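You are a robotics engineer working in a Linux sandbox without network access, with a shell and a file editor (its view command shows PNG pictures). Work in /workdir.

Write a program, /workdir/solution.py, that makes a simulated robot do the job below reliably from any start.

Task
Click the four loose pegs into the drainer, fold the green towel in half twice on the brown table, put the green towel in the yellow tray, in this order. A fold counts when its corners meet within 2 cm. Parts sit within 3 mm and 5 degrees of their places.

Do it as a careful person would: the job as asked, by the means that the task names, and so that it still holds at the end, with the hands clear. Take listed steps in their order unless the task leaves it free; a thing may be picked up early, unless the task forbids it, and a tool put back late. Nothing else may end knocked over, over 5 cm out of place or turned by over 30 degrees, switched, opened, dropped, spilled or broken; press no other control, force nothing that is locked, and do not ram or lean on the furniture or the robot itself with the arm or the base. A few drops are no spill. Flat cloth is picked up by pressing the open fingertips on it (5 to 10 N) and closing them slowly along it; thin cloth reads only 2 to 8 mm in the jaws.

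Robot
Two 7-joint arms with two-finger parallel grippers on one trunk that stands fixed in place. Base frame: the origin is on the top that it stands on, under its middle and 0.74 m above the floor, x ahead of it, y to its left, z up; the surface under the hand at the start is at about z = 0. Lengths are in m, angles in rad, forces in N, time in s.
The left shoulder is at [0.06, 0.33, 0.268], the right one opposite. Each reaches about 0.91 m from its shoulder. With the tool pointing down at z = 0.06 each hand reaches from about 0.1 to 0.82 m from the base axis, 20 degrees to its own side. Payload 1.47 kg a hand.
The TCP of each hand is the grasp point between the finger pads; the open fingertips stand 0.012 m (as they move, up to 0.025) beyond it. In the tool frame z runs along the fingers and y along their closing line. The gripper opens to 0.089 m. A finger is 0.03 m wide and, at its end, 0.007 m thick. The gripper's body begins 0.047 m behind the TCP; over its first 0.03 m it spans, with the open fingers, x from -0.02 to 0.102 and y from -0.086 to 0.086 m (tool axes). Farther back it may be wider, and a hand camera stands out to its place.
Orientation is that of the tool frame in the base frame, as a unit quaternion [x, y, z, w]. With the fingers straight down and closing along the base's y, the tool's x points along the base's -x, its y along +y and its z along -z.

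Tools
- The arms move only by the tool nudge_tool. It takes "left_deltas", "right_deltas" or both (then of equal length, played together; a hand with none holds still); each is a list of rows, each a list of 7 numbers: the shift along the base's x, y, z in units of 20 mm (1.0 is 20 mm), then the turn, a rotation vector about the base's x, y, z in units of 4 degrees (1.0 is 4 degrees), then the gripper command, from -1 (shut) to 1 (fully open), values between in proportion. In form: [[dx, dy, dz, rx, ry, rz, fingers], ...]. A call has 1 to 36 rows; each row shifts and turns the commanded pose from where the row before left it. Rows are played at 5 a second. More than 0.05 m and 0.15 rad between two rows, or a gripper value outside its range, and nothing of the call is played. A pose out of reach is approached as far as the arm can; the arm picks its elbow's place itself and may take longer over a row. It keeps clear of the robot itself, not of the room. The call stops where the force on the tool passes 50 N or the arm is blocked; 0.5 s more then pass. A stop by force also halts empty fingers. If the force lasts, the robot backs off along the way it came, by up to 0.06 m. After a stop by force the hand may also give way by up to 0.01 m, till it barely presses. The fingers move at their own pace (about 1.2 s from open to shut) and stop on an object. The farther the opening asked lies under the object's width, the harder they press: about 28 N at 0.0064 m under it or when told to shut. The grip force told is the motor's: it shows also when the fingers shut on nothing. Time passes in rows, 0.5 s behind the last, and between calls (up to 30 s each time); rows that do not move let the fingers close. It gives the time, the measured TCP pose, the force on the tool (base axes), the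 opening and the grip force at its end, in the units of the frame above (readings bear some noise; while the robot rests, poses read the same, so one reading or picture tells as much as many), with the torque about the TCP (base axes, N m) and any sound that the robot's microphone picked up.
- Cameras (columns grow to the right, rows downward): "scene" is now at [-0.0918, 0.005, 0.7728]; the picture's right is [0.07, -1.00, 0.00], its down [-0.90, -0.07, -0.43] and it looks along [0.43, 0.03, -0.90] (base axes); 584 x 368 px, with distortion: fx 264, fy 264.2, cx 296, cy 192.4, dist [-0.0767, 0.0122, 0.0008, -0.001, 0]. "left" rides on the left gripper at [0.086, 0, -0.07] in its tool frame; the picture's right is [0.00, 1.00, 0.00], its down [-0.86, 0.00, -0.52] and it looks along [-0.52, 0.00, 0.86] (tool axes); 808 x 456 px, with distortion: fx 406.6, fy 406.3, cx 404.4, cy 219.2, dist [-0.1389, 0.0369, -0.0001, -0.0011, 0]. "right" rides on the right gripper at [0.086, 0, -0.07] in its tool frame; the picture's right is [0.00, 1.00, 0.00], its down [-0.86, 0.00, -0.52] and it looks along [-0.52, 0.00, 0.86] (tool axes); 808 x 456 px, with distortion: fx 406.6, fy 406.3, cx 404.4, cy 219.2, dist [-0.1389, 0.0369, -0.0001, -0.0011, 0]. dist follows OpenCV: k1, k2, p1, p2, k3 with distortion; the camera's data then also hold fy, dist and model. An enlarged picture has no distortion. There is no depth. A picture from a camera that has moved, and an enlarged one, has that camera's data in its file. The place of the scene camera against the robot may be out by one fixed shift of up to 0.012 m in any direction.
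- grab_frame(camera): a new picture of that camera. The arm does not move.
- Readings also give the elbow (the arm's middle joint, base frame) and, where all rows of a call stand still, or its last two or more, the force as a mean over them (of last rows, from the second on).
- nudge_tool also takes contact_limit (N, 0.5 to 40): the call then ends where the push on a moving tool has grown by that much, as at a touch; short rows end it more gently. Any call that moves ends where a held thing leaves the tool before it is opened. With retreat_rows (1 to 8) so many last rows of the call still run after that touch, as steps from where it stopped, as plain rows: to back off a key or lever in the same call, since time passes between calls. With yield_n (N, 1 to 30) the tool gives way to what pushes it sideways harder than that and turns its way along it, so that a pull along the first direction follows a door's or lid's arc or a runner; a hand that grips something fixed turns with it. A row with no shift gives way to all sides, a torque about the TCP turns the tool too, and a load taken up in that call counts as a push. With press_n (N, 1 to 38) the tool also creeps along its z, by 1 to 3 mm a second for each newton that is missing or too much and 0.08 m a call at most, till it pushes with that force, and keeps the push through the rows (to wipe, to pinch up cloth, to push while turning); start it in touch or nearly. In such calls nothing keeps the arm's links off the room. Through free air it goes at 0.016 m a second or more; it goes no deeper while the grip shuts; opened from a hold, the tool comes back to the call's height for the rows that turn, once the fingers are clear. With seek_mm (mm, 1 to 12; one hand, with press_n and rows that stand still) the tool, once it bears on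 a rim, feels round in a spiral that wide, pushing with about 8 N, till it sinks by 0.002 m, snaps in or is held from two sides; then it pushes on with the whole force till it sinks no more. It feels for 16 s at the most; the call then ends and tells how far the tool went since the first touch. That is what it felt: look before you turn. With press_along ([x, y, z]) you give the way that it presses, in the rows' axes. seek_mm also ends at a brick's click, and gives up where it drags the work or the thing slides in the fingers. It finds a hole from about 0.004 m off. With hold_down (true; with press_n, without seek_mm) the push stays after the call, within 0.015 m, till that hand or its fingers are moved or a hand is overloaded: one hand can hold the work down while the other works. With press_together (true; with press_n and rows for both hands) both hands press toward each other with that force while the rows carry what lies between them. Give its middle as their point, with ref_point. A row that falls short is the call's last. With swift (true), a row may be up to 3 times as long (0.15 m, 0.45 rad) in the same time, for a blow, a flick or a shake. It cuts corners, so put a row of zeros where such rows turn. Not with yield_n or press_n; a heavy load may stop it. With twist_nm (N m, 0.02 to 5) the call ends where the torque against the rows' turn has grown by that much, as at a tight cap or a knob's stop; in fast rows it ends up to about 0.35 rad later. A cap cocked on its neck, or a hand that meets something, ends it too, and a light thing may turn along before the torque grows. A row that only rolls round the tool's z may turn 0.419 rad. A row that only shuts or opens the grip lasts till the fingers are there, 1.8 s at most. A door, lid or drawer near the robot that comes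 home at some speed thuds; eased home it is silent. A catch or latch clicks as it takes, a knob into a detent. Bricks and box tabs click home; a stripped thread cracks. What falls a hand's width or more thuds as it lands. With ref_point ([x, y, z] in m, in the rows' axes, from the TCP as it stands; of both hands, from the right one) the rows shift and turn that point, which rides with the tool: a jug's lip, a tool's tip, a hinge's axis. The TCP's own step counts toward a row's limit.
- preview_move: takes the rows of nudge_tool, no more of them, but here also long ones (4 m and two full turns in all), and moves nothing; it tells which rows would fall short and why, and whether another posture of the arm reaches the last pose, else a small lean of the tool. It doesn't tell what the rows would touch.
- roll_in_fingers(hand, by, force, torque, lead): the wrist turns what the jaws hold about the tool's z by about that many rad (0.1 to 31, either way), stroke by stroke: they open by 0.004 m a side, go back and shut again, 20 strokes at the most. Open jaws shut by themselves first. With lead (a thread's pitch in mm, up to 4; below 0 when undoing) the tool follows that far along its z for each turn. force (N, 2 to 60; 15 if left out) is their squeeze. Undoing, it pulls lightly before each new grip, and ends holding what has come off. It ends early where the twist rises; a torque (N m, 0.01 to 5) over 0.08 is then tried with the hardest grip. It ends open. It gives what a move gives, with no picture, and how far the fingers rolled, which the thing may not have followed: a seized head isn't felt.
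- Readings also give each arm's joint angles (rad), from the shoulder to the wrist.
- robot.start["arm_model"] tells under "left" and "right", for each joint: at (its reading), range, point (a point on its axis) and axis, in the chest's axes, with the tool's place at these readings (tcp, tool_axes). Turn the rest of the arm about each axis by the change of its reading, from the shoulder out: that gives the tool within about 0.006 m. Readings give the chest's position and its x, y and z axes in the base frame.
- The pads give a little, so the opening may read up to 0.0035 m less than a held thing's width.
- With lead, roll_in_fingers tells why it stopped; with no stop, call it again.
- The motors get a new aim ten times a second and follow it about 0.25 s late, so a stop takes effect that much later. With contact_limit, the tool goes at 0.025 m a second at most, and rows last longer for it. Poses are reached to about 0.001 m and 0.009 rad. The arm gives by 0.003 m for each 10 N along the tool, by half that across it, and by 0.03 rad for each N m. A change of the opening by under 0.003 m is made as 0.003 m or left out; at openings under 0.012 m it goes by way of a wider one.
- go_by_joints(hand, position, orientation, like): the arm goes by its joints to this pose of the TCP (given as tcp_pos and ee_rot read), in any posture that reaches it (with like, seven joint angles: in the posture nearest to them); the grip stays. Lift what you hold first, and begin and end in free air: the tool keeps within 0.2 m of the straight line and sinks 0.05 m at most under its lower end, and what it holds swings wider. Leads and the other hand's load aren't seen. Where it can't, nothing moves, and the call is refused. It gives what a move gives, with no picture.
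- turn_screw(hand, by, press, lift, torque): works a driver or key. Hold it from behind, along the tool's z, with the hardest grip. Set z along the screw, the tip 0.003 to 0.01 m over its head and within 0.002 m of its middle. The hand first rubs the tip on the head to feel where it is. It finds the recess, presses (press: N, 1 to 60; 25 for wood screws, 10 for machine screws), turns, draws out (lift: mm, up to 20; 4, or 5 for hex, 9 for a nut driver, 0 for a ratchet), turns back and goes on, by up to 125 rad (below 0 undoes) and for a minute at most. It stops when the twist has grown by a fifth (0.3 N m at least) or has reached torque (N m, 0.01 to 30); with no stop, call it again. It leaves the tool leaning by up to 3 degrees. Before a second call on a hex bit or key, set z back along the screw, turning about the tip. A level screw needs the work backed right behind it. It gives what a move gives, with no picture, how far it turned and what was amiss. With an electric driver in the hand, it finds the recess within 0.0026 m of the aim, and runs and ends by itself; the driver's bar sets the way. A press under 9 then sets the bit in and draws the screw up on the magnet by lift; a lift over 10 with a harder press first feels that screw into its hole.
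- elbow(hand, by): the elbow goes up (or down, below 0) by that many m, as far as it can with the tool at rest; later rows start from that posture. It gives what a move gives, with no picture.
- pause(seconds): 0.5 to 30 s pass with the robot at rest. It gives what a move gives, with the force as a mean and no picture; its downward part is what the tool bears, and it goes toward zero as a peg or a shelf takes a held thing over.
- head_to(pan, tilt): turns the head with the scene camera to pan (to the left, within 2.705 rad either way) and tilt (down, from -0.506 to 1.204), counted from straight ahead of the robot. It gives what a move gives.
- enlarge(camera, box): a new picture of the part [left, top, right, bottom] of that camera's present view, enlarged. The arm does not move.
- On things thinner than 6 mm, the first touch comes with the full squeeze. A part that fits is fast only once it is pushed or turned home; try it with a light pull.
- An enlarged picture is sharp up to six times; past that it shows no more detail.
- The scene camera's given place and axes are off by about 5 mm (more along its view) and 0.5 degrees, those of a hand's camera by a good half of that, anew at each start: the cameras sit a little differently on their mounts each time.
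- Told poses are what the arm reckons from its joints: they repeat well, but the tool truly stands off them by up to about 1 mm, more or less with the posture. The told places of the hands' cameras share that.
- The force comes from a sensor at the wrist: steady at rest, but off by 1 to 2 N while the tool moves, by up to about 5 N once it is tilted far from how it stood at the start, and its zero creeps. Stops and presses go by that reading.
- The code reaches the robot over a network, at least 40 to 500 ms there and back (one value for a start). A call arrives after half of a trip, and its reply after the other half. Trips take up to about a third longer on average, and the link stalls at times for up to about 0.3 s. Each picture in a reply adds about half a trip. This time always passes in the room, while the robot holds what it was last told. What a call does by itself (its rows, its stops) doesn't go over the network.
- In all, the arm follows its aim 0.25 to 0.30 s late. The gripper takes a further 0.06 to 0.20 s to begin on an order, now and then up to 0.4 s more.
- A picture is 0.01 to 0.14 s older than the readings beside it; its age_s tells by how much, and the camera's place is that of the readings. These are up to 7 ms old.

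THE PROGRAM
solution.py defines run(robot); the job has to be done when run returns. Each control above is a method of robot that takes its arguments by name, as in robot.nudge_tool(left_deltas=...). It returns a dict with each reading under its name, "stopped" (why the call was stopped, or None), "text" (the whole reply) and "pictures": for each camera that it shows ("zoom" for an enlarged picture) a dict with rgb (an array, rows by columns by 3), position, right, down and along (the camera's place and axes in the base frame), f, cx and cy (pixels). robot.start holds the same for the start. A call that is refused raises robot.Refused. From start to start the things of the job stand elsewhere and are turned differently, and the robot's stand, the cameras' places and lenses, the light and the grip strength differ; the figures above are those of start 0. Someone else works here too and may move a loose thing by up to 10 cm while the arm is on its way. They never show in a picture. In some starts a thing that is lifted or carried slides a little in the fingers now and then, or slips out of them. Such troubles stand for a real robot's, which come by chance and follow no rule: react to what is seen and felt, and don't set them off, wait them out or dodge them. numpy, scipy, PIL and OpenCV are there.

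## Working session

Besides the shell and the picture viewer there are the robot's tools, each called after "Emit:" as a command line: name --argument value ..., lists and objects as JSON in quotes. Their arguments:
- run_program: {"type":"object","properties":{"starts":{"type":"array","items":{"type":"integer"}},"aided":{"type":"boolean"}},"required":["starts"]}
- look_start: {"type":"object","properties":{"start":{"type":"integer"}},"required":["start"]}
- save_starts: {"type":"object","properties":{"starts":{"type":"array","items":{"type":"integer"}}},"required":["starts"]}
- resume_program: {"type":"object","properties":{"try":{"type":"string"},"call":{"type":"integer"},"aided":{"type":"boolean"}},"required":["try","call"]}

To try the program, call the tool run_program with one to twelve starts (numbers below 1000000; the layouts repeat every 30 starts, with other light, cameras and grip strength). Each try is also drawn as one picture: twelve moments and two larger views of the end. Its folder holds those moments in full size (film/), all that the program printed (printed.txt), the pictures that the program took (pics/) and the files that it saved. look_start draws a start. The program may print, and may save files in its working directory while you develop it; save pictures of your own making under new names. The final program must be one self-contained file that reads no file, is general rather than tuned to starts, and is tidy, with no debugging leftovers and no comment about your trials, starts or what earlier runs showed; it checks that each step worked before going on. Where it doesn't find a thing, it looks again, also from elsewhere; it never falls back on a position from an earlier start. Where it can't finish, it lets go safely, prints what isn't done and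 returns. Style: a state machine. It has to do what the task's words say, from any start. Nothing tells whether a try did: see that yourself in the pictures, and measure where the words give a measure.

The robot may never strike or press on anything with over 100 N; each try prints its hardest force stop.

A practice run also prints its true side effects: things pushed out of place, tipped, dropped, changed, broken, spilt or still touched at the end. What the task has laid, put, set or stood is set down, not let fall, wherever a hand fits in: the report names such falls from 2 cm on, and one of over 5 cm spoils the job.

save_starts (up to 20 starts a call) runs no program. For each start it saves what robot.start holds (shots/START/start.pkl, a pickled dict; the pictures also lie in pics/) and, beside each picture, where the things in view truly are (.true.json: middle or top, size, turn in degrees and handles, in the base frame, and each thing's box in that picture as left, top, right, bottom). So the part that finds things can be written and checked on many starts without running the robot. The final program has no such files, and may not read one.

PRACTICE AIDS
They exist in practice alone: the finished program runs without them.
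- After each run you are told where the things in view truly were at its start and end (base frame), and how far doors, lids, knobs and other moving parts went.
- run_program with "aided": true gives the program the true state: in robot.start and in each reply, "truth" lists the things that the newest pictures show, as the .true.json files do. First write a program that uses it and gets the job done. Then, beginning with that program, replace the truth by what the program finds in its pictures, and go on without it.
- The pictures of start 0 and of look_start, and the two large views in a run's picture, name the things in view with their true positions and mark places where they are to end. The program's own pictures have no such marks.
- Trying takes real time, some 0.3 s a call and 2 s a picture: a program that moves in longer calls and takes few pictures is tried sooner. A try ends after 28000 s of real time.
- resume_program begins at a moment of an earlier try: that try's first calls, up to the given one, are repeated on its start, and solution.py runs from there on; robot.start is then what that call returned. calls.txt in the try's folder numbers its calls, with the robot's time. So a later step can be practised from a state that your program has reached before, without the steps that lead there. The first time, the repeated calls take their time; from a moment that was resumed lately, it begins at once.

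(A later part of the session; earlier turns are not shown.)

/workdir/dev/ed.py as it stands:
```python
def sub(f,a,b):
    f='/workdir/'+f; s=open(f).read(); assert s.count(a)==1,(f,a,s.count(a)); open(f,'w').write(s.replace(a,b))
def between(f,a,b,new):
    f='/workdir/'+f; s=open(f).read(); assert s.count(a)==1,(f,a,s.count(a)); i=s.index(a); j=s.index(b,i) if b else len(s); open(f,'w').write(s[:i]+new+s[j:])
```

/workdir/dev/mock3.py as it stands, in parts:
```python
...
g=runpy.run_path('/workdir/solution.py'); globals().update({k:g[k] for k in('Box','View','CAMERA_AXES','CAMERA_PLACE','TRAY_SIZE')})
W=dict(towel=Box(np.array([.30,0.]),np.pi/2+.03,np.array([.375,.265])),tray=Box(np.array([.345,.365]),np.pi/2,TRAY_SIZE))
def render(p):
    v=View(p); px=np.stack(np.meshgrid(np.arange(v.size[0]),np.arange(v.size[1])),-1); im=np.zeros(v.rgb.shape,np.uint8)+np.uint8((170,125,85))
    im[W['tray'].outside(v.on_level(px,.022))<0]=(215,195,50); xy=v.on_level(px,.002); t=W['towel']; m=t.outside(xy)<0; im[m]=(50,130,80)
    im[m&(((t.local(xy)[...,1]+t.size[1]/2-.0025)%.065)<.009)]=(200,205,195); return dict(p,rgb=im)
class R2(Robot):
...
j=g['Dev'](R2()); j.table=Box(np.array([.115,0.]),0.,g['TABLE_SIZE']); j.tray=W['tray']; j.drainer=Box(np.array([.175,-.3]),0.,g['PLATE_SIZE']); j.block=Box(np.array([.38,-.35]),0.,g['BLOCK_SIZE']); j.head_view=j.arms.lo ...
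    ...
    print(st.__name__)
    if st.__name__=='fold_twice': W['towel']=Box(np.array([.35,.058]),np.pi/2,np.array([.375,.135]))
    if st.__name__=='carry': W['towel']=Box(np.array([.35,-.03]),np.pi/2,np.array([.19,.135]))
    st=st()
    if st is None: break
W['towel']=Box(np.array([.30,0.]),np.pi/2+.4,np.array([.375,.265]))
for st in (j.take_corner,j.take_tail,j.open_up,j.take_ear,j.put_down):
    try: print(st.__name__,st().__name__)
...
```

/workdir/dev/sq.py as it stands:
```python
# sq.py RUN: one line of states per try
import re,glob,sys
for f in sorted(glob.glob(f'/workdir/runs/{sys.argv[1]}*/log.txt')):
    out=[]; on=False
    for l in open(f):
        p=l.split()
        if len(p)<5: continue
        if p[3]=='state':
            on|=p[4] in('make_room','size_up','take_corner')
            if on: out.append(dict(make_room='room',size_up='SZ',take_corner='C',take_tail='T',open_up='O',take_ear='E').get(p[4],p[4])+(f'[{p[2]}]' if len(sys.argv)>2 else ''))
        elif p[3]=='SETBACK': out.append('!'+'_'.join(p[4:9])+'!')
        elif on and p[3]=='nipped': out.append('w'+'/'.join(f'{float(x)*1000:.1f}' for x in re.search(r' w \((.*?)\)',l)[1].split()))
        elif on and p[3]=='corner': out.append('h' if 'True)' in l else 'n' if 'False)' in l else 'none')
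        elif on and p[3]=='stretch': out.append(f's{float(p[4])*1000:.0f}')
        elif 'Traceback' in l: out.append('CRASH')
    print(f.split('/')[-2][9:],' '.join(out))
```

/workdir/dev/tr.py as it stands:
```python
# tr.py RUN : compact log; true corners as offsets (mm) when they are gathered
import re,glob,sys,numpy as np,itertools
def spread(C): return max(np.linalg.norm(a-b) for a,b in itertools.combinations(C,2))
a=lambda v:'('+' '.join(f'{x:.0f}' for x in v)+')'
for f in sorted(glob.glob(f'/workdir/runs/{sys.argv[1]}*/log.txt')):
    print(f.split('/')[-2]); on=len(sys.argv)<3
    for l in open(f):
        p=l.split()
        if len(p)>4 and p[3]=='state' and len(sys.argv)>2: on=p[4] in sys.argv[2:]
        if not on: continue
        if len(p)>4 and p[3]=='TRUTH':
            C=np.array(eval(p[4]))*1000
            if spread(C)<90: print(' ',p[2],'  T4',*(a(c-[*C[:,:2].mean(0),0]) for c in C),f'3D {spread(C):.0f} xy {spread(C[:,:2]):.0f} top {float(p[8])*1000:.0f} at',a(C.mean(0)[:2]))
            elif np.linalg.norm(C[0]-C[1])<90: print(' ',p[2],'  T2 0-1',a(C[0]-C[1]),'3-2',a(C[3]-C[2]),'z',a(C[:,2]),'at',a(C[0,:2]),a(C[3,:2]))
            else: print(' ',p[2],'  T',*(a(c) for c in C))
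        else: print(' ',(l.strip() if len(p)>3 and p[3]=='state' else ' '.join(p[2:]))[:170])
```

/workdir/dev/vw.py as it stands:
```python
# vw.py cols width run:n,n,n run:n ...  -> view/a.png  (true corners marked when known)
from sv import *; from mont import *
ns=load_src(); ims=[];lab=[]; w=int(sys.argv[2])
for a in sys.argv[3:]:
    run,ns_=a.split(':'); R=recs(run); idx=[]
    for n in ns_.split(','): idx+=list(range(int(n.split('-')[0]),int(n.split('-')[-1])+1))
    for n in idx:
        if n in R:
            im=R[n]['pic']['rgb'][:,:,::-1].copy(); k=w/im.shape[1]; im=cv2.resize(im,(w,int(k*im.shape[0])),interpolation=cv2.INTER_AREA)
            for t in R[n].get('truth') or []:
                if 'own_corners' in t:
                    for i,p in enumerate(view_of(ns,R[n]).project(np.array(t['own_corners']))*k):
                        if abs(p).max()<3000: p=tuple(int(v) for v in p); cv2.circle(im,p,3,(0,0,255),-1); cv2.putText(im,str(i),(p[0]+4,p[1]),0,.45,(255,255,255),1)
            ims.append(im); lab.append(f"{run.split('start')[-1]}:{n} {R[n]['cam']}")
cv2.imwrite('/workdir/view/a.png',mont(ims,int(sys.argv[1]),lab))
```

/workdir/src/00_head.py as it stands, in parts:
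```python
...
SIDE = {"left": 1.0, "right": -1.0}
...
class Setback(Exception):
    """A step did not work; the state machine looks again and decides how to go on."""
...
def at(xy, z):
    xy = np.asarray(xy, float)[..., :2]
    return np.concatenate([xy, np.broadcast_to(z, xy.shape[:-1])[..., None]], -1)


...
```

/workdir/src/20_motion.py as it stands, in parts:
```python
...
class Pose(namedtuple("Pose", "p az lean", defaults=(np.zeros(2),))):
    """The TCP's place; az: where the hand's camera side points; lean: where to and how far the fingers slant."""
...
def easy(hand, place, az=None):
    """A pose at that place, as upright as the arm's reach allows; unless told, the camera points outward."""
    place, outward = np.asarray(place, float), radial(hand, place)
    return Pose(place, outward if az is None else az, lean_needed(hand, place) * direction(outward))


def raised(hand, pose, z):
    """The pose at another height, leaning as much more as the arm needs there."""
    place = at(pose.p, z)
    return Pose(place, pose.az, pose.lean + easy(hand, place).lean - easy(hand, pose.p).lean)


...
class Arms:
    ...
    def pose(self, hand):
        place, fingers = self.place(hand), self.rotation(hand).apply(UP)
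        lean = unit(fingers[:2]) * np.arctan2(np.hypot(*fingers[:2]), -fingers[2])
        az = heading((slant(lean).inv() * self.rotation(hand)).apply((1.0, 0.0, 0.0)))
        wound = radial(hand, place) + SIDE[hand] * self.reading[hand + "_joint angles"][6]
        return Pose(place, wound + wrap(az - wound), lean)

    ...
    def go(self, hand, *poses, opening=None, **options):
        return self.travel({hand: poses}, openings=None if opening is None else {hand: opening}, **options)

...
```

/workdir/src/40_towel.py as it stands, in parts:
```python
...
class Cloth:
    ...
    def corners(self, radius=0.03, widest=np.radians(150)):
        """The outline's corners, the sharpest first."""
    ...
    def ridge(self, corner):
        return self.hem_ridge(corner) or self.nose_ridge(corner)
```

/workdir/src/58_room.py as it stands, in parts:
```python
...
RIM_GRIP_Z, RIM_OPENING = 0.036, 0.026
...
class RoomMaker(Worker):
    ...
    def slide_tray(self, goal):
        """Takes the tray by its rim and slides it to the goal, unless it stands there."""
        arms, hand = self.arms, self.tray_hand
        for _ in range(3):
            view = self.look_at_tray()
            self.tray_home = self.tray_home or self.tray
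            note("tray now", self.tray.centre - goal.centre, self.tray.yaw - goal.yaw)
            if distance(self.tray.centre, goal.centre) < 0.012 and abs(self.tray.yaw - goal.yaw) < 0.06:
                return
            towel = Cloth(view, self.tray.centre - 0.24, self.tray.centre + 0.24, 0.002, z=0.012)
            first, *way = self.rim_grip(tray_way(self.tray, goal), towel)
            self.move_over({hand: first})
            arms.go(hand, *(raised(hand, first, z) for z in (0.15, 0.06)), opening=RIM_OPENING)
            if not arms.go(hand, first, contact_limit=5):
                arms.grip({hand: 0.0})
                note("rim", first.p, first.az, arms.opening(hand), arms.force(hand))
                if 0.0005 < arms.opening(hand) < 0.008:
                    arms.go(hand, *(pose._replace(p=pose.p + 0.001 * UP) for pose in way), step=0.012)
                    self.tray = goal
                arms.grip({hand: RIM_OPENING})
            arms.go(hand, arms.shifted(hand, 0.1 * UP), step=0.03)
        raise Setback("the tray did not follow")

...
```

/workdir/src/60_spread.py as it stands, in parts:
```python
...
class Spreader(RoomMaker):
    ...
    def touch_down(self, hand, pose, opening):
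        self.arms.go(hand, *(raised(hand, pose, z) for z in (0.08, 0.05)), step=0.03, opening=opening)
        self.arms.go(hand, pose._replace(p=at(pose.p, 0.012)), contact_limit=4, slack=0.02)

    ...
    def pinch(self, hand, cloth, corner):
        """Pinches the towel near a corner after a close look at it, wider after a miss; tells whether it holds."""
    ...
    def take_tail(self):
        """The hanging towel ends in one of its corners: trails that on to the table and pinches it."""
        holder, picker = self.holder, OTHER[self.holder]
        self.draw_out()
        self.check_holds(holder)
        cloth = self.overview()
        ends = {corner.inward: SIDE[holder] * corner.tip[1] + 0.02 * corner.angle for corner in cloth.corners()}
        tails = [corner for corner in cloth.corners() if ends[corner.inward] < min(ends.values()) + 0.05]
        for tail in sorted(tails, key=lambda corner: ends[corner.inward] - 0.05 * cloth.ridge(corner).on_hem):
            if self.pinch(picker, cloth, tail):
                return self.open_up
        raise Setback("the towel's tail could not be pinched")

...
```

```bash
cd /workdir; python - <<'E'
import sys; sys.path.insert(0,'dev')
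from ed import *
M='src/20_motion.py'
sub(M,'''    place = at(pose.p, z)
    return Pose(place, pose.az, pose.lean + easy(hand, place).lean - easy(hand, pose.p).lean)
''','''    return Pose(at(pose.p, z), pose.az, pose.lean + easy(hand, at(pose.p, z)).lean)
''')
S='src/60_spread.py'
sub(S,"self.arms.go(hand, *(raised(hand, pose, z) for z in (0.08, 0.05)), step=0.03, opening=opening)",
      "self.arms.go(hand, raised(hand, pose, 0.09), pose._replace(p=at(pose.p, 0.05)), step=0.03, opening=opening)")
between(S,'''        ends = {corner.inward''','''        raise Setback("the towel's tail''','''        ends = sorted(((SIDE[holder] * corner.tip[1] + 0.02 * corner.angle - 0.05 * cloth.ridge(corner).on_hem, corner)
                       for corner in cloth.corners()), key=lambda end: end[0])
        if any(self.pinch(picker, cloth, corner) for rank, corner in ends[:3] if rank < ends[0][0] + 0.07):
            return self.open_up
''')
sub('src/58_room.py',"arms.go(hand, *(raised(hand, first, z) for z in (0.15, 0.06)), opening=RIM_OPENING)","arms.go(hand, raised(hand, first, 0.13), first._replace(p=at(first.p, 0.06)), opening=RIM_OPENING)")
sub('dev/mock3.py',"np.array([.375,.265])),tray","np.array([.375,.277])),tray")
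sub('dev/mock3.py',"%.065)<.009","%.068)<.010")
sub('dev/mock3.py',"(j.take_corner,j.take_tail","(j.size_up,j.take_tail")
E
sed -i 's/\.375,\.135/.375,.141/; s/\.19,\.135/.19,.141/' dev/mock3.py; python dev/build.py dev/rec.py dev/x_cloth.py; mkdir -p /tmp/m; cd /tmp/m; PYTHONPATH=/workdir/dev python /workdir/dev/mock3.py 2>&1 | cut -c1-170 | tail -60
```

```text
Traceback (most recent call last):
  File "/workdir/dev/mock3.py", line 2, in <module>
    import sys,os,pickle,runpy,numpy as np,cv2
ModuleNotFoundError: No module named 'cv2'
```

```bash
cd /tmp/m; echo $PYTHONPATH; python /workdir/dev/mock3.py 2>&1 | cut -c1-170 | tail -60
```

```text
make_room
size_up
fold_once
fold_twice
carry
tidy_up
size_up fold_once
Traceback (most recent call last):
  File "/workdir/dev/mock3.py", line 27, in <module>
    try: print(st.__name__,st().__name__)
                           ~~^^
  File "/workdir/solution.py", line 1360, in take_tail
    holder, picker = self.holder, OTHER[self.holder]
                                  ~~~~~^^^^^^^^^^^^^
KeyError: None
```

```bash
cd /tmp/m; sed -i 's/np.pi\/2+.4,np.array(\[.375,.265\]))/np.pi\/2+.45,np.array([.375,.277]))/' /workdir/dev/mock3.py; python /workdir/dev/mock3.py 2>&1 | cut -c1-150 | grep -v "^c.*\(tray now\|rim\|TRUTH\)" | tail -42
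```

```text
c8 t0 v4 edge ([0.4402,0.0047] 1.604 [0.3812,0.3752]) 0.1068
c13 t0 v6 end left [0.4301,0.1951] stripe 0.141 depth 0.276 inside 0.003352
c17 t0 v7 end right [0.4417,-0.186] stripe 0.141 depth 0.276 inside 0.003108
c29 t0 v7 nipped (left right) (0.012 0.012 0.007 0.007 0.007 0.007) w (0.002 0.002) ([0.2948,0.1712,0.016] [0.3052,-0.1714,0.016])
c30 t0 v7 elbow right 0.09382 [0.025,-0.2409,0.5501] [0.025,-0.2409,0.5501] [0.,0.,0.]
c36 t0 v8 elbow right 0.09382 [0.025,-0.2409,0.5501] [0.025,-0.2409,0.5501] [0.,0.,0.]
c41 t0 v9 elbow right 0.09425 [0.025,-0.2409,0.5501] [0.025,-0.2409,0.5501] [0.,0.,0.]
c49 t0 v9 elbow right 0.08356 [0.025,-0.2409,0.5501] [0.025,-0.2409,0.5501] [0.,0.,0.]
c53 t0 v10 box ([0.3493,0.021] 1.571 [0.306,0.1395])
c57 t0 v11 strip end left [0.3675,-0.1265]
c58 t0 v11 elbow right 0.08292 [0.025,-0.2409,0.5501] [0.025,-0.2409,0.5501] [0.,0.,0.]
c63 t0 v12 strip end left [0.3715,0.2405]
c63 t0 v12 overhang 0.0055
c68 t0 v13 end held 0.002
c82 t0 v16 elbow right 0.08292 [0.025,-0.2409,0.5501] [0.025,-0.2409,0.5501] [0.,0.,0.]
c86 t0 v17 box ([0.3492,-0.0292] 1.571 [0.1965,0.1395])
c97 t0 v19 nipped (left) (0.012 0.007 0.007) w (0.002) ([0.3492,0.0325,0.016])
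c104 t0 v21 elbow right 0.08292 [0.025,-0.2409,0.5501] [0.025,-0.2409,0.5501] [0.,0.,0.]
c110 t0 v22 elbow right 0.08292 [0.025,-0.2409,0.5501] [0.025,-0.2409,0.5501] [0.,0.,0.]
c119 t0 v27 edge ([0.4256,0.0582] 1.983 [0.3826,0.1408]) 0.1068
c119 t0 v27 ear left [0.0945,0.11] 0.3459 0.9907 0.01095 
c119 t0 v27 ear left [0.345,0.2255] 0.3834 0.6153 0.4605 
c119 t0 v27 ear right [0.2565,-0.229] 0.3459 0.9907 0.03187 
c119 t0 v27 ear right [0.2565,-0.229] 0.3834 0.6153 0.4771 
c123 t0 v28 corner right ([0.2575,-0.228] 1.227 1.705) ([0.3007,-0.19] 2.023 True) 
c133 t0 v28 nipped (right) (0.012 0.007 0.007) w (0.002) ([0.3007,-0.19,0.016])
c136 t0 v29 corner left ([0.0945,0.108] -0.3085 1.716) ([0.1519,0.1189] -1.128 True) 
c142 t0 v29 nipped (left) (0.012 0.007 0.007) w (0.002) ([0.1519,0.1189,0.016])
c143 t0 v29 elbow right 0.09462 [0.025,-0.2409,0.5501] [0.025,-0.2409,0.5501] [0.,0.,0.]
c148 t0 v29 elbow right 0.08292 [0.025,-0.2409,0.5501] [0.025,-0.2409,0.5501] [0.,0.,0.]
c150 t0 v29 elbow right 0.08292 [0.025,-0.2409,0.5501] [0.025,-0.2409,0.5501] [0.,0.,0.]
c156 t0 v31 corner right ([0.257,-0.2285] 1.216 1.655) ([0.301,-0.19] 2.029 True) 
c166 t0 v31 nipped (right) (0.012 0.007 0.007) w (0.002) ([0.301,-0.19,0.016])
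c167 t0 v31 elbow right 0.09462 [0.025,-0.2409,0.5501] [0.025,-0.2409,0.5501] [0.,0.,0.]
c170 t0 v31 elbow right 0.09377 [0.025,-0.2409,0.5501] [0.025,-0.2409,0.5501] [0.,0.,0.]
c172 t0 v31 stretch 0.42 (0.002 0.002) {left:True right:True} {left:False right:True}
c173 t0 v31 elbow right 0.09573 [0.025,-0.2409,0.5501] [0.025,-0.2409,0.5501] [0.,0.,0.]
c176 t0 v31 elbow right 0.09524 [0.025,-0.2409,0.5501] [0.025,-0.2409,0.5501] [0.,0.,0.]
c180 t0 v32 tilt 25.67
c183 t0 v32 elbow right 0.09249 [0.025,-0.2409,0.5501] [0.025,-0.2409,0.5501] [0.,0.,0.]
c187 t0 v33 ear right [0.257,-0.2295] 0.4032 0.802 0.3232 
```

Emit:
run_program --starts '[184,185,193,195,200,202,206,209,186,190,196,188]' --aided true

```text
start 184: the program ran to its end; ended at 258 s after 129 calls; force stops 0; side effects: none; picture: runs/051_start184/film.png
truly, at the start (base frame, m): drainer peg middle [0.025, 0.147, 0.061], turned -104.0 degrees; drainer peg middle [0.074, 0.134, 0.061], turned -104.0 degrees; drainer peg middle [0.013, 0.098, 0.061], turned -104.0 degrees; drainer peg middle [0.061, 0.086, 0.061], turned -104.0 degrees; green towel middle [0.142, -0.173, 0.021], its own corners [[0.047, -0.173, 0.001], [0.126, -0.221, 0.001], [0.262, -0.211, 0.001], [0.193, -0.211, 0.024]], 20% lying open; brown table top [0.285, -0.18, 0.0], turned 90.0 degrees; yellow tray middle [0.294, -0.476, 0.011], turned -64.0 degrees; glassware drainer middle [0.225, 0.105, 0.064], turned -90.0 degrees
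truly, at the end (base frame, m): drainer peg middle [0.025, 0.147, 0.061], turned -104.0 degrees; drainer peg middle [0.074, 0.134, 0.061], turned -104.0 degrees; drainer peg middle [0.013, 0.098, 0.061], turned -104.0 degrees; drainer peg middle [0.061, 0.086, 0.061], turned -104.0 degrees; green towel middle [0.342, -0.258, 0.005], its own corners [[0.411, -0.071, 0.001], [0.405, -0.076, 0.001], [0.403, -0.425, 0.031], [0.408, -0.422, 0.029]], 49% lying open; brown table top [0.285, -0.18, 0.0], turned 90.0 degrees; yellow tray top [0.366, -0.554, 0.004], turned 180.0 degrees; yellow tray middle [0.366, -0.554, 0.011], turned 0.0 degrees; glassware drainer middle [0.225, 0.105, 0.064], turned -90.0 degrees; peg block middle [0.043, 0.116, 0.01], turned -104.0 degrees

start 185: the program ran to its end; ended at 492 s after 223 calls; force stops 0; side effects: tea towel is still touched; picture: runs/051_start185/film.png
truly, at the start (base frame, m): drainer peg middle [0.024, 0.204, 0.061], turned -99.0 degrees; drainer peg middle [0.073, 0.196, 0.061], turned -99.0 degrees; drainer peg middle [0.015, 0.155, 0.061], turned -99.0 degrees; drainer peg middle [0.065, 0.147, 0.061], turned -99.0 degrees; green towel middle [0.206, 0.015, 0.023], its own corners [[0.101, 0.026, 0.001], [0.182, -0.026, 0.001], [0.337, 0.004, 0.001], [0.233, -0.034, 0.02]], 20% lying open; brown table top [0.285, 0.02, 0.0], turned 90.0 degrees; yellow tray top [0.292, -0.316, 0.004], turned 80.0 degrees; glassware drainer middle [0.225, 0.305, 0.064], turned -90.0 degrees
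truly, at the end (base frame, m): drainer peg middle [0.024, 0.204, 0.061], turned -99.0 degrees; drainer peg middle [0.073, 0.196, 0.061], turned -99.0 degrees; drainer peg middle [0.015, 0.155, 0.061], turned -99.0 degrees; drainer peg middle [0.065, 0.147, 0.061], turned -99.0 degrees; green towel middle [0.283, 0.017, 0.01], its own corners [[0.321, 0.16, 0.001], [0.302, 0.109, 0.008], [0.43, -0.1, 0.011], [0.29, -0.174, 0.001]], 41% lying open; brown table top [0.285, 0.02, 0.0], turned 90.0 degrees; yellow tray top [0.369, -0.359, 0.004], turned 0.0 degrees; glassware drainer middle [0.225, 0.305, 0.064], turned -90.0 degrees; peg block middle [0.044, 0.175, 0.01], turned -99.0 degrees; yellow tray middle [0.369, -0.359, 0.011], turned 180.0 degrees

start 193: the program ran to its end; ended at 341 s after 194 calls; force stops 0; side effects: none; picture: runs/051_start193/film.png
truly, at the start (base frame, m): drainer peg middle [0.007, 0.182, 0.061], turned -99.0 degrees; drainer peg middle [0.057, 0.174, 0.061], turned -99.0 degrees; drainer peg middle [-0.001, 0.132, 0.061], turned -99.0 degrees; drainer peg middle [0.048, 0.124, 0.061], turned -99.0 degrees; green towel middle [0.22, -0.077, 0.025], its own corners [[0.113, -0.133, 0.001], [0.209, -0.131, 0.001], [0.339, -0.073, 0.001], [0.244, -0.117, 0.02]], 19% lying open; brown table top [0.285, -0.08, 0.0], turned 90.0 degrees; yellow tray top [0.273, -0.448, 0.004], turned 80.0 degrees; glassware drainer middle [0.225, 0.205, 0.064], turned -90.0 degrees; yellow tray middle [0.273, -0.448, 0.011], turned -100.0 degrees
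truly, at the end (base frame, m): drainer peg middle [0.007, 0.182, 0.061], turned -99.0 degrees; drainer peg middle [0.057, 0.174, 0.061], turned -99.0 degrees; drainer peg middle [-0.001, 0.132, 0.061], turned -99.0 degrees; drainer peg middle [0.048, 0.124, 0.061], turned -99.0 degrees; green towel middle [0.267, -0.451, 0.008], its own corners [[0.181, -0.372, 0.011], [0.198, -0.378, 0.015], [0.184, -0.381, 0.005], [0.185, -0.374, 0.007]], 27% lying open; brown table top [0.285, -0.08, 0.0], turned 90.0 degrees; yellow tray top [0.274, -0.447, 0.004], turned 80.0 degrees; yellow tray middle [0.274, -0.447, 0.011], turned -100.0 degrees; glassware drainer middle [0.225, 0.205, 0.064], turned -90.0 degrees; peg block middle [0.028, 0.153, 0.01], turned -99.0 degrees

start 195: the program ran to its end; ended at 370 s after 217 calls; force stops 0; side effects: none; picture: runs/051_start195/film.png
truly, at the start (base frame, m): drainer peg middle [0.03, 0.146, 0.061], turned -92.0 degrees; drainer peg middle [0.08, 0.145, 0.061], turned -92.0 degrees; drainer peg middle [0.028, 0.096, 0.061], turned -92.0 degrees; drainer peg middle [0.078, 0.095, 0.061], turned -92.0 degrees; green towel middle [0.236, -0.116, 0.022], its own corners [[0.126, -0.159, 0.001], [0.215, -0.166, 0.001], [0.358, -0.126, 0.001], [0.258, -0.147, 0.037]], 19% lying open; brown table top [0.285, -0.18, 0.0], turned 90.0 degrees; yellow tray top [0.291, -0.439, 0.004], turned 105.0 degrees; yellow tray middle [0.291, -0.439, 0.011], turned -75.0 degrees
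truly, at the end (base frame, m): drainer peg middle [0.03, 0.146, 0.061], turned -92.0 degrees; drainer peg middle [0.08, 0.145, 0.061], turned -92.0 degrees; drainer peg middle [0.028, 0.096, 0.061], turned -92.0 degrees; drainer peg middle [0.078, 0.095, 0.061], turned -92.0 degrees; green towel middle [0.299, -0.438, 0.008], its own corners [[0.391, -0.476, 0.013], [0.399, -0.469, 0.017], [0.406, -0.477, 0.008], [0.408, -0.473, 0.005]], 27% lying open; brown table top [0.285, -0.18, 0.0], turned 90.0 degrees; yellow tray top [0.29, -0.438, 0.004], turned 105.0 degrees; yellow tray middle [0.29, -0.438, 0.011], turned -75.0 degrees; glassware drainer middle [0.225, 0.105, 0.064], turned -90.0 degrees; peg block middle [0.054, 0.12, 0.01], turned -92.0 degrees

start 200: the program ran to its end; ended at 279 s after 149 calls; force stops 0; side effects: none; picture: runs/051_start200/film.png
truly, at the start (base frame, m): drainer peg middle [0.034, 0.163, 0.061], turned -79.0 degrees; drainer peg middle [0.083, 0.172, 0.061], turned -79.0 degrees; drainer peg middle [0.043, 0.113, 0.061], turned -79.0 degrees; drainer peg middle [0.092, 0.123, 0.061], turned -79.0 degrees; green towel middle [0.223, 0.011, 0.02], its own corners [[0.119, -0.006, 0.001], [0.211, -0.045, 0.001], [0.344, -0.012, 0.001], [0.256, -0.032, 0.036]], 20% lying open; brown table top [0.285, -0.08, 0.0], turned 90.0 degrees; yellow tray top [0.301, -0.403, 0.004], turned 105.0 degrees; glassware drainer middle [0.225, 0.205, 0.064], turned -90.0 degrees; yellow tray middle [0.301, -0.403, 0.011], turned -75.0 degrees
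truly, at the end (base frame, m): drainer peg middle [0.034, 0.163, 0.061], turned -79.0 degrees; drainer peg middle [0.083, 0.172, 0.061], turned -79.0 degrees; drainer peg middle [0.043, 0.113, 0.061], turned -79.0 degrees; drainer peg middle [0.092, 0.123, 0.061], turned -79.0 degrees; green towel middle [0.338, -0.167, 0.006], its own corners [[0.401, -0.323, 0.035], [0.383, -0.347, 0.022], [0.404, 0.016, 0.001], [0.412, 0.013, 0.002]], 48% lying open; brown table top [0.285, -0.08, 0.0], turned 90.0 degrees; yellow tray top [0.366, -0.461, 0.004], turned 180.0 degrees; yellow tray middle [0.366, -0.461, 0.011], turned 0.0 degrees; glassware drainer middle [0.225, 0.205, 0.064], turned -90.0 degrees; peg block middle [0.063, 0.143, 0.01], turned -79.0 degrees

start 202: the program ran to its end; ended at 399 s after 227 calls; force stops 0; side effects: none; picture: runs/051_start202/film.png
truly, at the start (base frame, m): drainer peg middle [0.021, 0.176, 0.061], turned -109.0 degrees; drainer peg middle [0.068, 0.16, 0.061], turned -109.0 degrees; drainer peg middle [0.004, 0.129, 0.061], turned -109.0 degrees; drainer peg middle [0.051, 0.113, 0.061], turned -109.0 degrees; green towel middle [0.25, -0.082, 0.021], its own corners [[0.157, -0.08, 0.001], [0.245, -0.133, 0.001], [0.377, -0.078, 0.001], [0.288, -0.133, 0.003]], 20% lying open; yellow tray top [0.29, -0.394, 0.004], turned 115.0 degrees; glassware drainer middle [0.225, 0.205, 0.064], turned -90.0 degrees; yellow tray middle [0.29, -0.394, 0.011], turned -65.0 degrees
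truly, at the end (base frame, m): drainer peg middle [0.021, 0.176, 0.061], turned -109.0 degrees; drainer peg middle [0.068, 0.16, 0.061], turned -109.0 degrees; drainer peg middle [0.004, 0.129, 0.061], turned -109.0 degrees; drainer peg middle [0.051, 0.113, 0.061], turned -109.0 degrees; green towel middle [0.302, -0.386, 0.008], its own corners [[0.393, -0.407, 0.011], [0.399, -0.402, 0.01], [0.422, -0.392, 0.006], [0.42, -0.39, 0.005]], 29% lying open; brown table top [0.285, -0.08, 0.0], turned 90.0 degrees; yellow tray top [0.289, -0.392, 0.004], turned 116.0 degrees; yellow tray middle [0.289, -0.392, 0.011], turned -64.0 degrees; glassware drainer middle [0.225, 0.205, 0.064], turned -90.0 degrees; peg block middle [0.036, 0.145, 0.01], turned -109.0 degrees

start 206: the program ran to its end; ended at 403 s after 232 calls; force stops 0; side effects: none; picture: runs/051_start206/film.png
truly, at the start (base frame, m): drainer peg middle [0.015, 0.191, 0.061], turned -101.0 degrees; drainer peg middle [0.065, 0.181, 0.061], turned -101.0 degrees; drainer peg middle [0.006, 0.141, 0.061], turned -101.0 degrees; drainer peg middle [0.055, 0.132, 0.061], turned -101.0 degrees; green towel middle [0.171, -0.011, 0.019], its own corners [[0.068, -0.027, 0.001], [0.154, -0.065, 0.001], [0.292, -0.036, 0.001], [0.202, -0.048, 0.033]], 20% lying open; brown table top [0.285, -0.08, 0.0], turned 90.0 degrees; yellow tray top [0.28, -0.387, 0.004], turned 67.0 degrees; glassware drainer middle [0.225, 0.205, 0.064], turned -90.0 degrees; yellow tray middle [0.28, -0.387, 0.011], turned -113.0 degrees
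truly, at the end (base frame, m): drainer peg middle [0.015, 0.191, 0.061], turned -101.0 degrees; drainer peg middle [0.065, 0.181, 0.061], turned -101.0 degrees; drainer peg middle [0.006, 0.141, 0.061], turned -101.0 degrees; drainer peg middle [0.055, 0.132, 0.061], turned -101.0 degrees; green towel middle [0.272, -0.378, 0.008], its own corners [[0.249, -0.281, 0.009], [0.236, -0.282, 0.012], [0.207, -0.275, 0.006], [0.207, -0.282, 0.005]], 28% lying open; brown table top [0.285, -0.08, 0.0], turned 90.0 degrees; yellow tray top [0.279, -0.385, 0.004], turned 67.0 degrees; yellow tray middle [0.279, -0.385, 0.011], turned -113.0 degrees; glassware drainer middle [0.225, 0.205, 0.064], turned -90.0 degrees; peg block middle [0.035, 0.161, 0.01], turned -101.0 degrees

start 209: the program ran to its end; ended at 385 s after 207 calls; force stops 0; side effects: none; picture: runs/051_start209/film.png
truly, at the start (base frame, m): drainer peg middle [0.013, 0.194, 0.061], turned -80.0 degrees; drainer peg middle [0.063, 0.202, 0.061], turned -80.0 degrees; drainer peg middle [0.022, 0.144, 0.061], turned -80.0 degrees; drainer peg middle [0.071, 0.153, 0.061], turned -80.0 degrees; green towel middle [0.221, -0.056, 0.023], its own corners [[0.115, -0.097, 0.001], [0.215, -0.111, 0.001], [0.351, -0.048, 0.001], [0.238, -0.097, 0.018]], 21% lying open; brown table top [0.285, -0.08, 0.0], turned 90.0 degrees; yellow tray top [0.288, -0.294, 0.004], turned 58.0 degrees; glassware drainer middle [0.225, 0.205, 0.064], turned -90.0 degrees; yellow tray middle [0.288, -0.294, 0.011], turned -122.0 degrees
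truly, at the end (base frame, m): drainer peg middle [0.013, 0.194, 0.061], turned -80.0 degrees; drainer peg middle [0.063, 0.202, 0.061], turned -80.0 degrees; drainer peg middle [0.022, 0.144, 0.061], turned -80.0 degrees; drainer peg middle [0.071, 0.153, 0.061], turned -80.0 degrees; green towel middle [0.342, -0.157, 0.006], its own corners [[0.401, -0.322, 0.042], [0.403, -0.328, 0.026], [0.378, 0.023, 0.001], [0.406, 0.028, 0.01]], 50% lying open; brown table top [0.285, -0.08, 0.0], turned 90.0 degrees; yellow tray top [0.368, -0.455, 0.004], turned 0.0 degrees; glassware drainer middle [0.225, 0.205, 0.064], turned -90.0 degrees; peg block middle [0.042, 0.173, 0.01], turned -80.0 degrees

start 186: the program ran to its end; ended at 495 s after 295 calls; force stops 0; side effects: tea towel is still touched; picture: runs/051_start186/film.png
truly, at the start (base frame, m): drainer peg middle [0.405, -0.026, 0.061], turned 102.0 degrees; drainer peg middle [0.356, -0.037, 0.061], turned 102.0 degrees; drainer peg middle [0.394, 0.023, 0.061], turned 102.0 degrees; drainer peg middle [0.345, 0.012, 0.061], turned 102.0 degrees; green towel middle [0.267, 0.178, 0.022], its own corners [[0.361, 0.233, 0.001], [0.278, 0.245, 0.001], [0.163, 0.209, 0.001], [0.224, 0.197, 0.033]], 21% lying open; brown table top [0.115, 0.18, 0.0], turned -90.0 degrees; peg block middle [0.375, -0.007, 0.01], turned 102.0 degrees; glassware drainer middle [0.175, -0.105, 0.064], turned 90.0 degrees
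truly, at the end (base frame, m): drainer peg middle [0.175, -0.134, 0.073], turned 121.0 degrees; drainer peg middle [0.175, -0.076, 0.073], turned 107.0 degrees; drainer peg middle [0.231, -0.134, 0.073], turned 103.0 degrees; drainer peg middle [0.231, -0.076, 0.073], turned 103.0 degrees; green towel middle [0.28, 0.265, 0.006], its own corners [[0.237, 0.043, 0.007], [0.432, 0.169, 0.001], [0.235, 0.473, 0.001], [0.362, 0.332, 0.005]], 59% lying open; brown table top [0.115, 0.18, 0.0], turned -90.0 degrees; peg block middle [0.375, -0.007, 0.01], turned 103.0 degrees; yellow tray middle [0.349, 0.635, 0.011], turned 0.0 degrees; glassware drainer middle [0.175, -0.105, 0.064], turned 90.0 degrees

start 190: the program ran to its end; ended at 472 s after 295 calls; force stops 0; side effects: none; picture: runs/051_start190/film.png
truly, at the start (base frame, m): drainer peg middle [0.381, 0.004, 0.061], turned 78.0 degrees; drainer peg middle [0.332, 0.014, 0.061], turned 78.0 degrees; drainer peg middle [0.391, 0.053, 0.061], turned 78.0 degrees; drainer peg middle [0.342, 0.063, 0.061], turned 78.0 degrees; green towel middle [0.169, 0.126, 0.025], its own corners [[0.271, 0.174, 0.001], [0.172, 0.179, 0.001], [0.052, 0.09, 0.001], [0.154, 0.174, 0.008]], 18% lying open; brown table top [0.115, 0.18, 0.0], turned -90.0 degrees; peg block middle [0.362, 0.034, 0.01], turned 78.0 degrees; yellow tray middle [0.212, 0.544, 0.011], turned 111.0 degrees; glassware drainer middle [0.175, -0.105, 0.064], turned 90.0 degrees
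truly, at the end (base frame, m): drainer peg middle [0.232, -0.134, 0.073], turned 54.0 degrees; drainer peg middle [0.175, -0.076, 0.073], turned 80.0 degrees; drainer peg middle [0.231, -0.076, 0.073], turned 50.0 degrees; drainer peg middle [0.175, -0.134, 0.073], turned 45.0 degrees; green towel middle [0.363, 0.416, 0.018], its own corners [[0.32, 0.357, 0.001], [0.338, 0.34, 0.001], [0.287, 0.502, 0.001], [0.307, 0.476, 0.001]], 24% lying open; brown table top [0.115, 0.18, 0.0], turned -90.0 degrees; yellow tray middle [0.35, 0.675, 0.011], turned -180.0 degrees; glassware drainer middle [0.175, -0.105, 0.064], turned 90.0 degrees; peg block middle [0.361, 0.033, 0.01], turned 78.0 degrees

start 196: the program ran to its end; ended at 484 s after 268 calls; force stops 0; side effects: none; picture: runs/051_start196/film.png
truly, at the start (base frame, m): drainer peg middle [0.46, -0.504, 0.061], turned 83.0 degrees; drainer peg middle [0.411, -0.498, 0.061], turned 83.0 degrees; drainer peg middle [0.467, -0.454, 0.061], turned 83.0 degrees; drainer peg middle [0.417, -0.448, 0.061], turned 83.0 degrees; green towel middle [0.313, -0.308, 0.022], its own corners [[0.411, -0.287, 0.001], [0.339, -0.25, 0.001], [0.203, -0.32, 0.001], [0.254, -0.272, 0.019]], 20% lying open; brown table top [0.165, -0.27, 0.0], turned -90.0 degrees; yellow tray top [0.316, 0.042, 0.004], turned -112.0 degrees; yellow tray middle [0.316, 0.042, 0.011], turned 68.0 degrees; peg block middle [0.439, -0.476, 0.01], turned 83.0 degrees; glassware drainer middle [0.225, -0.555, 0.064], turned 90.0 degrees
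truly, at the end (base frame, m): drainer peg middle [0.225, -0.584, 0.073], turned 49.0 degrees; drainer peg middle [0.281, -0.526, 0.073], turned 66.0 degrees; drainer peg middle [0.281, -0.584, 0.073], turned 52.0 degrees; drainer peg middle [0.225, -0.526, 0.073], turned 52.0 degrees; green towel middle [0.328, -0.112, 0.002], its own corners [[0.447, -0.301, 0.001], [0.27, -0.293, 0.015], [0.281, 0.075, 0.004], [0.453, 0.068, 0.01]], 82% lying open; brown table top [0.165, -0.27, 0.0], turned -90.0 degrees; yellow tray top [0.368, 0.253, 0.004], turned 179.0 degrees; yellow tray middle [0.368, 0.253, 0.011], turned -1.0 degrees; peg block middle [0.439, -0.475, 0.01], turned 83.0 degrees; glassware drainer middle [0.225, -0.555, 0.064], turned 90.0 degrees

start 188: the program ran to its end; ended at 524 s after 322 calls; force stops 0; side effects: none; picture: runs/051_start188/film.png
truly, at the start (base frame, m): drainer peg middle [0.408, -0.569, 0.061], turned 83.0 degrees; drainer peg middle [0.358, -0.562, 0.061], turned 83.0 degrees; drainer peg middle [0.414, -0.519, 0.061], turned 83.0 degrees; drainer peg middle [0.365, -0.513, 0.061], turned 83.0 degrees; green towel middle [0.254, -0.255, 0.021], its own corners [[0.357, -0.202, 0.001], [0.262, -0.198, 0.001], [0.147, -0.242, 0.001], [0.205, -0.242, 0.038]], 19% lying open; brown table top [0.115, -0.27, 0.0], turned -90.0 degrees; yellow tray top [0.248, 0.058, 0.004], turned -93.0 degrees; glassware drainer middle [0.175, -0.555, 0.064], turned 90.0 degrees; yellow tray middle [0.248, 0.058, 0.011], turned 87.0 degrees; peg block middle [0.386, -0.541, 0.01], turned 83.0 degrees
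truly, at the end (base frame, m): drainer peg middle [0.231, -0.584, 0.073], turned 60.0 degrees; drainer peg middle [0.175, -0.526, 0.073], turned 62.0 degrees; drainer peg middle [0.176, -0.585, 0.073], turned 43.0 degrees; drainer peg middle [0.231, -0.526, 0.073], turned 61.0 degrees; green towel middle [0.32, -0.058, 0.005], its own corners [[0.388, 0.106, 0.036], [0.379, 0.108, 0.026], [0.379, -0.244, 0.002], [0.386, -0.242, 0.001]], 49% lying open; brown table top [0.115, -0.27, 0.0], turned -90.0 degrees; yellow tray top [0.344, 0.239, 0.004], turned -180.0 degrees; yellow tray middle [0.344, 0.239, 0.011], turned 0.0 degrees; peg block middle [0.386, -0.541, 0.01], turned 83.0 degrees; glassware drainer middle [0.175, -0.555, 0.064], turned 90.0 degrees
```

```bash
cd /workdir; python dev/sq.py 051; grep -h " P " runs/051*/log.txt | cut -d' ' -f5- | paste -sd' '; python dev/tr.py 051 fold_twice carry tidy_up | grep -v "state\|elbow\|rim \|tray now" | cut -c1-140
```

```text
184 room SZ n w6.1 T h w10.4 O s345 SZ h w2.5 h w2.5 O s349 SZ w2.5/2.5 fold_once fold_twice !the_towel's_end_does_not!
185 room SZ n w2.8 T n w3.2 O s302 SZ n w2.8 T n w3.7 O s287 SZ none none n w3.2 T n w0.0 n w2.1 O s379 SZ h w2.3 T n w0.0 n w3.9 O s350 SZ h w2.3 T n w3.9 O s331
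186 room SZ n w6.1 T n w3.6 O s310 SZ h w2.5 T h w2.5 O s419 E h w2.5 O s349 SZ h w2.5 T h w2.5 O s374 E none SZ h w2.5 T n w3.2 O s365 E h w2.5
188 room SZ n w2.9 T n w7.2 O s278 SZ n w3.6 T n w2.5 O s274 SZ h w2.9 T h w2.5 O s419 E h w2.5 O s349 SZ h w2.5 h w2.5 O s350 SZ w2.5/2.5 fold_once fold_twice !the_towel's_end_does_not!
190 room SZ n w8.0 T !the_towel's_tail_could_not! put_down SZ n w2.9 T n w3.8 O s345 SZ h w2.6 T h w2.9 O s352 SZ h w0.0 h w2.9 T !the_towel's_tail_could_not! put_down SZ none n w4.5 T !the_towel's_tail_could_not! put_down SZ none none none none !no_corner_of_the_towel!
193 room SZ h w12.3 T !stopped_in_row_12_(right! put_down SZ h w3.2 T h w2.4 O s384 E h w2.4 O s352 SZ w2.4/2.4 fold_once fold_twice carry w10.9 tidy_up
195 room SZ n w5.3 T h w6.9 O s348 SZ h w2.3 T h w3.3 O s329 SZ h w2.3 h w2.3 O s346 SZ w2.3/2.3 fold_once fold_twice carry w7.6 tidy_up
196 room SZ n w6.7 T n n w2.4 O s280 SZ h w2.4 h w2.4 O s348 SZ h w2.4 h w2.4 O s348 SZ h w2.4 h w2.4 O s349
200 room SZ n w3.5 T n w3.9 O s330 SZ h w2.3 T n w3.1 O s365 E h w2.3 O s349 SZ w2.3/2.3 fold_once fold_twice !the_towel's_end_does_not!
202 room SZ n w3.6 T n w4.0 O s327 SZ h w2.5 T n w2.9 O s299 SZ h w2.5 h w2.5 O s351 SZ w2.5/2.5 fold_once fold_twice carry w7.2 tidy_up
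206 room SZ n w7.1 T h w4.3 O s365 SZ h w2.4 T h w2.4 O s367 E h w2.4 O s347 SZ h w2.4 h w2.4 O s351 SZ w2.4/2.4 fold_once fold_twice carry w8.0 tidy_up
209 room SZ n w2.7 T n w3.6 O s321 SZ h w3.2 T n w2.7 O s292 SZ h w2.3 h w2.3 O s416 SZ h w2.3 T h w2.3 O s398 E h w2.3 O s351 SZ w2.3/2.3 fold_once fold_twice !the_folded_towel's_end_was!
{end_lean:40 drag_lean:20} {end_lean:20 drag_lean:0} {end_lean:40 drag_lean:40} {end_lean:20 drag_lean:0} {end_lean:20 drag_lean:20} {end_lean:20 drag_lean:0} {end_lean:20 drag_lean:40} {end_lean:20 drag_lean:20} {end_lean:40 drag_lean:20} {end_lean:20 drag_lean:40} {end_lean:20 drag_lean:20} {end_lean:20 drag_lean:0}
051_start184
  v26   T2 0-1 (6 5 0) 3-2 (5 3 -2) z (1 1 31 29) at (411 -71) (408 -422)
  v26 box ([0.335,-0.2116] 1.516 [0.312,0.1431])
  v27 strip end right [0.3588,-0.0713]
  v28 strip end right [0.3623,-0.4254]
  v28 overhang 0.002
  v28 SETBACK the towel's end does not lie on the tray's rim
  v29   T2 0-1 (6 5 0) 3-2 (5 3 -2) z (1 1 31 29) at (411 -71) (408 -422)
051_start185
051_start186
051_start188
  v62   T2 0-1 (9 -2 10) 3-2 (7 2 -1) z (36 26 2 1) at (388 106) (386 -242)
  v62 box ([0.3262,-0.1032] 1.56 [0.3059,0.1341])
  v63 strip end left [0.3329,-0.2428]
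  v64 strip end left [0.3382,0.1063]
  v64 overhang -0.003
  v64 SETBACK the towel's end does not lie on the tray's rim
  v65   T2 0-1 (9 -2 10) 3-2 (7 2 -1) z (36 26 2 1) at (388 106) (386 -242)
051_start190
051_start193
  v28   T2 0-1 (7 -6 0) 3-2 (13 -3 0) z (27 27 1 1) at (413 -342) (416 25)
  v28 box ([0.3525,-0.1195] 1.571 [0.285,0.135])
  v29 strip end right [0.3625,0.0265]
  v30 strip end right [0.3595,-0.3385]
  v30 overhang 0.0155
  v31 end held 0.0028
  v32   T2 0-1 (7 -6 1) 3-2 (13 -3 0) z (34 33 1 1) at (412 -338) (416 25)
  v33   T4 (6 -6 36) (-1 -6 33) (-7 8 1) (3 5 1) 3D 40 xy 19 top 42 at (410 21)
  v34   T4 (6 6 4) (-2 -2 8) (-8 -0 1) (2 -3 1) 3D 16 xy 15 top 22 at (410 29)
  v35   T4 (6 6 4) (-2 -2 8) (-8 -0 1) (2 -3 1) 3D 16 xy 15 top 22 at (410 29)
  v35 box ([0.3487,-0.067] 1.571 [0.198,0.1515])
  v37 nipped (right) (0.0259 0.0119 0.0119) w (0.0109) ([0.3488,-0.1183,0.0275])
  v38   T4 (6 6 5) (-1 -4 10) (-8 0 1) (2 -2 1) 3D 16 xy 15 top 26 at (406 38)
  v39   T4 (4 6 11) (-0 -12 15) (-4 3 5) (2 3 6) 3D 19 xy 18 top 41 at (422 -351)
  v40   T4 (3 6 11) (0 -11 15) (-5 2 5) (2 2 7) 3D 18 xy 17 top 29 at (423 -355)
  v43   T4 (-6 4 11) (11 -2 15) (-3 -5 5) (-2 2 7) 3D 18 xy 18 top 29 at (187 -376)
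  v44   T4 (-6 4 11) (11 -2 15) (-3 -5 5) (-2 2 7) 3D 18 xy 18 top 29 at (187 -376)
051_start195
  v32   T2 0-1 (-6 -8 -3) 3-2 (-7 0 0) z (21 24 1 1) at (402 -445) (404 -82)
  v32 box ([0.3401,-0.2243] 1.561 [0.2901,0.1343])
  v33 strip end right [0.3602,-0.0806]
  v34 strip end right [0.3566,-0.4398]
  v34 overhang 0.0095
  v35 end held 0.0026
  v36   T2 0-1 (-6 -6 7) 3-2 (-7 0 0) z (35 28 1 1) at (401 -440) (404 -82)
  v37   T4 (-3 -5 36) (4 -8 26) (3 7 1) (-4 7 1) 3D 37 xy 17 top 43 at (408 -88)
  v38   T4 (-3 1 12) (2 -3 11) (4 1 2) (-3 0 1) 3D 12 xy 7 top 27 at (407 -82)
  v39   T4 (-3 1 12) (2 -3 11) (4 1 2) (-3 0 1) 3D 12 xy 7 top 27 at (407 -82)
  v39 box ([0.3396,-0.1755] 1.54 [0.1917,0.1477])
  v41 nipped (right) (0.0262 0.0079 0.0076) w (0.0076) ([0.3389,-0.2323,0.0284])
  v42   T4 (-2 -2 13) (2 -2 11) (3 2 2) (-3 1 1) 3D 13 xy 6 top 33 at (407 -79)
  v43   T4 (0 -11 13) (-5 -0 17) (4 5 8) (1 7 5) 3D 20 xy 18 top 35 at (429 -461)
  v44   T4 (0 -11 13) (-5 -0 17) (4 5 8) (1 7 5) 3D 20 xy 18 top 21 at (429 -461)
  v47   T4 (-10 -2 13) (-2 5 17) (5 -3 8) (7 1 5) 3D 19 xy 17 top 20 at (401 -474)
  v48   T4 (-10 -2 13) (-2 5 17) (5 -3 8) (7 1 5) 3D 19 xy 17 top 20 at (401 -474)
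051_start196
051_start200
  v30   T2 0-1 (18 24 13) 3-2 (8 -3 1) z (35 22 1 2) at (401 -323) (412 13)
  v30 box ([0.3427,-0.1232] 1.529 [0.3023,0.1344])
  v31 strip end right [0.357,0.0172]
  v32 strip end right [0.3441,-0.3316]
  v32 overhang -0.0005
  v32 SETBACK the towel's end does not lie on the tray's rim
  v33   T2 0-1 (18 24 13) 3-2 (8 -3 1) z (35 22 1 2) at (401 -323) (412 13)
051_start202
  v35   T2 0-1 (-7 -1 -1) 3-2 (-5 -2 0) z (27 28 1 1) at (403 -335) (407 25)
  v35 box ([0.3349,-0.1185] 1.56 [0.2883,0.1328])
  v36 strip end right [0.3596,0.0273]
  v37 strip end right [0.3565,-0.3358]
  v37 overhang 0.0125
  v38 end held 0.0029
  v39   T2 0-1 (-8 -2 1) 3-2 (-5 -2 0) z (34 33 1 1) at (403 -328) (407 25)
  v40   T4 (-5 -5 31) (4 -6 26) (2 7 1) (-2 5 1) 3D 33 xy 14 top 44 at (410 20)
  v41   T4 (-4 -2 7) (2 -2 5) (3 2 2) (-2 0 1) 3D 9 xy 8 top 20 at (410 24)
  v42   T4 (-4 -2 7) (2 -2 5) (3 2 2) (-2 0 1) 3D 9 xy 8 top 20 at (410 24)
  v42 box ([0.3337,-0.07] 1.56 [0.1939,0.1474])
  v44 nipped (right) (0.0259 0.0091 0.0072) w (0.0072) ([0.3331,-0.1246,0.0276])
  v45   T4 (-2 -2 7) (2 -2 5) (2 2 2) (-2 2 1) 3D 9 xy 7 top 20 at (420 24)
  v46   T4 (2 -18 11) (-0 -10 11) (1 15 6) (-2 14 5) 3D 33 xy 33 top 33 at (426 -345)
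  v47   T4 (2 -19 11) (-0 -10 11) (0 15 6) (-2 13 5) 3D 34 xy 34 top 20 at (426 -347)
  v50   T4 (-16 -9 11) (-10 -4 10) (14 6 6) (12 8 5) 3D 33 xy 33 top 20 at (408 -398)
  v51   T4 (-16 -9 11) (-10 -4 10) (14 6 6) (12 8 5) 3D 33 xy 33 top 20 at (408 -398)
051_start206
  v35   T2 0-1 (-6 0 -3) 3-2 (-7 -6 -1) z (23 26 2 1) at (400 -335) (403 26)
  v35 box ([0.3426,-0.1151] 1.56 [0.2913,0.1333])
  v36 strip end right [0.3573,0.0283]
  v37 strip end right [0.3526,-0.3329]
  v37 overhang 0.0115
  v38 end held 0.0028
  v39   T2 0-1 (-6 -4 -1) 3-2 (-7 -6 -1) z (34 35 2 1) at (400 -329) (403 26)
  v40   T4 (-3 -8 35) (3 -6 30) (3 10 2) (-4 4 1) 3D 38 xy 19 top 37 at (407 22)
  v41   T4 (-2 -1 7) (4 -2 6) (2 5 2) (-4 -1 1) 3D 9 xy 8 top 24 at (406 27)
  v42   T4 (-2 -1 7) (4 -2 6) (2 5 2) (-4 -1 1) 3D 9 xy 8 top 24 at (406 27)
  v42 box ([0.344,-0.0657] 1.555 [0.1922,0.1425])
  v44 nipped (right) (0.0264 0.0092 0.008) w (0.008) ([0.3439,-0.1216,0.0282])
  v45   T4 (-2 -2 7) (2 -2 5) (2 5 2) (-4 -0 1) 3D 9 xy 8 top 26 at (418 29)
  v46   T4 (9 -23 9) (2 -11 11) (-3 18 6) (-9 15 5) 3D 43 xy 43 top 36 at (442 -355)
  v47   T4 (8 -22 9) (2 -12 12) (-2 18 6) (-8 16 5) 3D 43 xy 42 top 25 at (442 -358)
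  v50   T4 (24 -1 9) (11 -2 12) (-18 5 6) (-18 -2 5) 3D 43 xy 42 top 25 at (225 -280)
  v51   T4 (24 -1 9) (11 -2 12) (-18 5 6) (-18 -2 5) 3D 43 xy 42 top 25 at (225 -280)
051_start209
  v41   T2 0-1 (-2 6 16) 3-2 (28 5 9) z (42 26 1 10) at (401 -322) (406 28)
  v41 box ([0.363,-0.1082] 1.571 [0.3075,0.138])
  v42 strip end right [nan,nan]
  v42 SETBACK the folded towel's end was not found
  v43   T2 0-1 (-2 6 16) 3-2 (28 5 9) z (42 26 1 10) at (401 -322) (406 28)
```

```bash
cd /workdir
cd dev; python vw.py 4 480 051_start193:33,36,38,39 051_start202:40,43,45,46 051_start206:41,43,45,46
```

```text
(no output)
```

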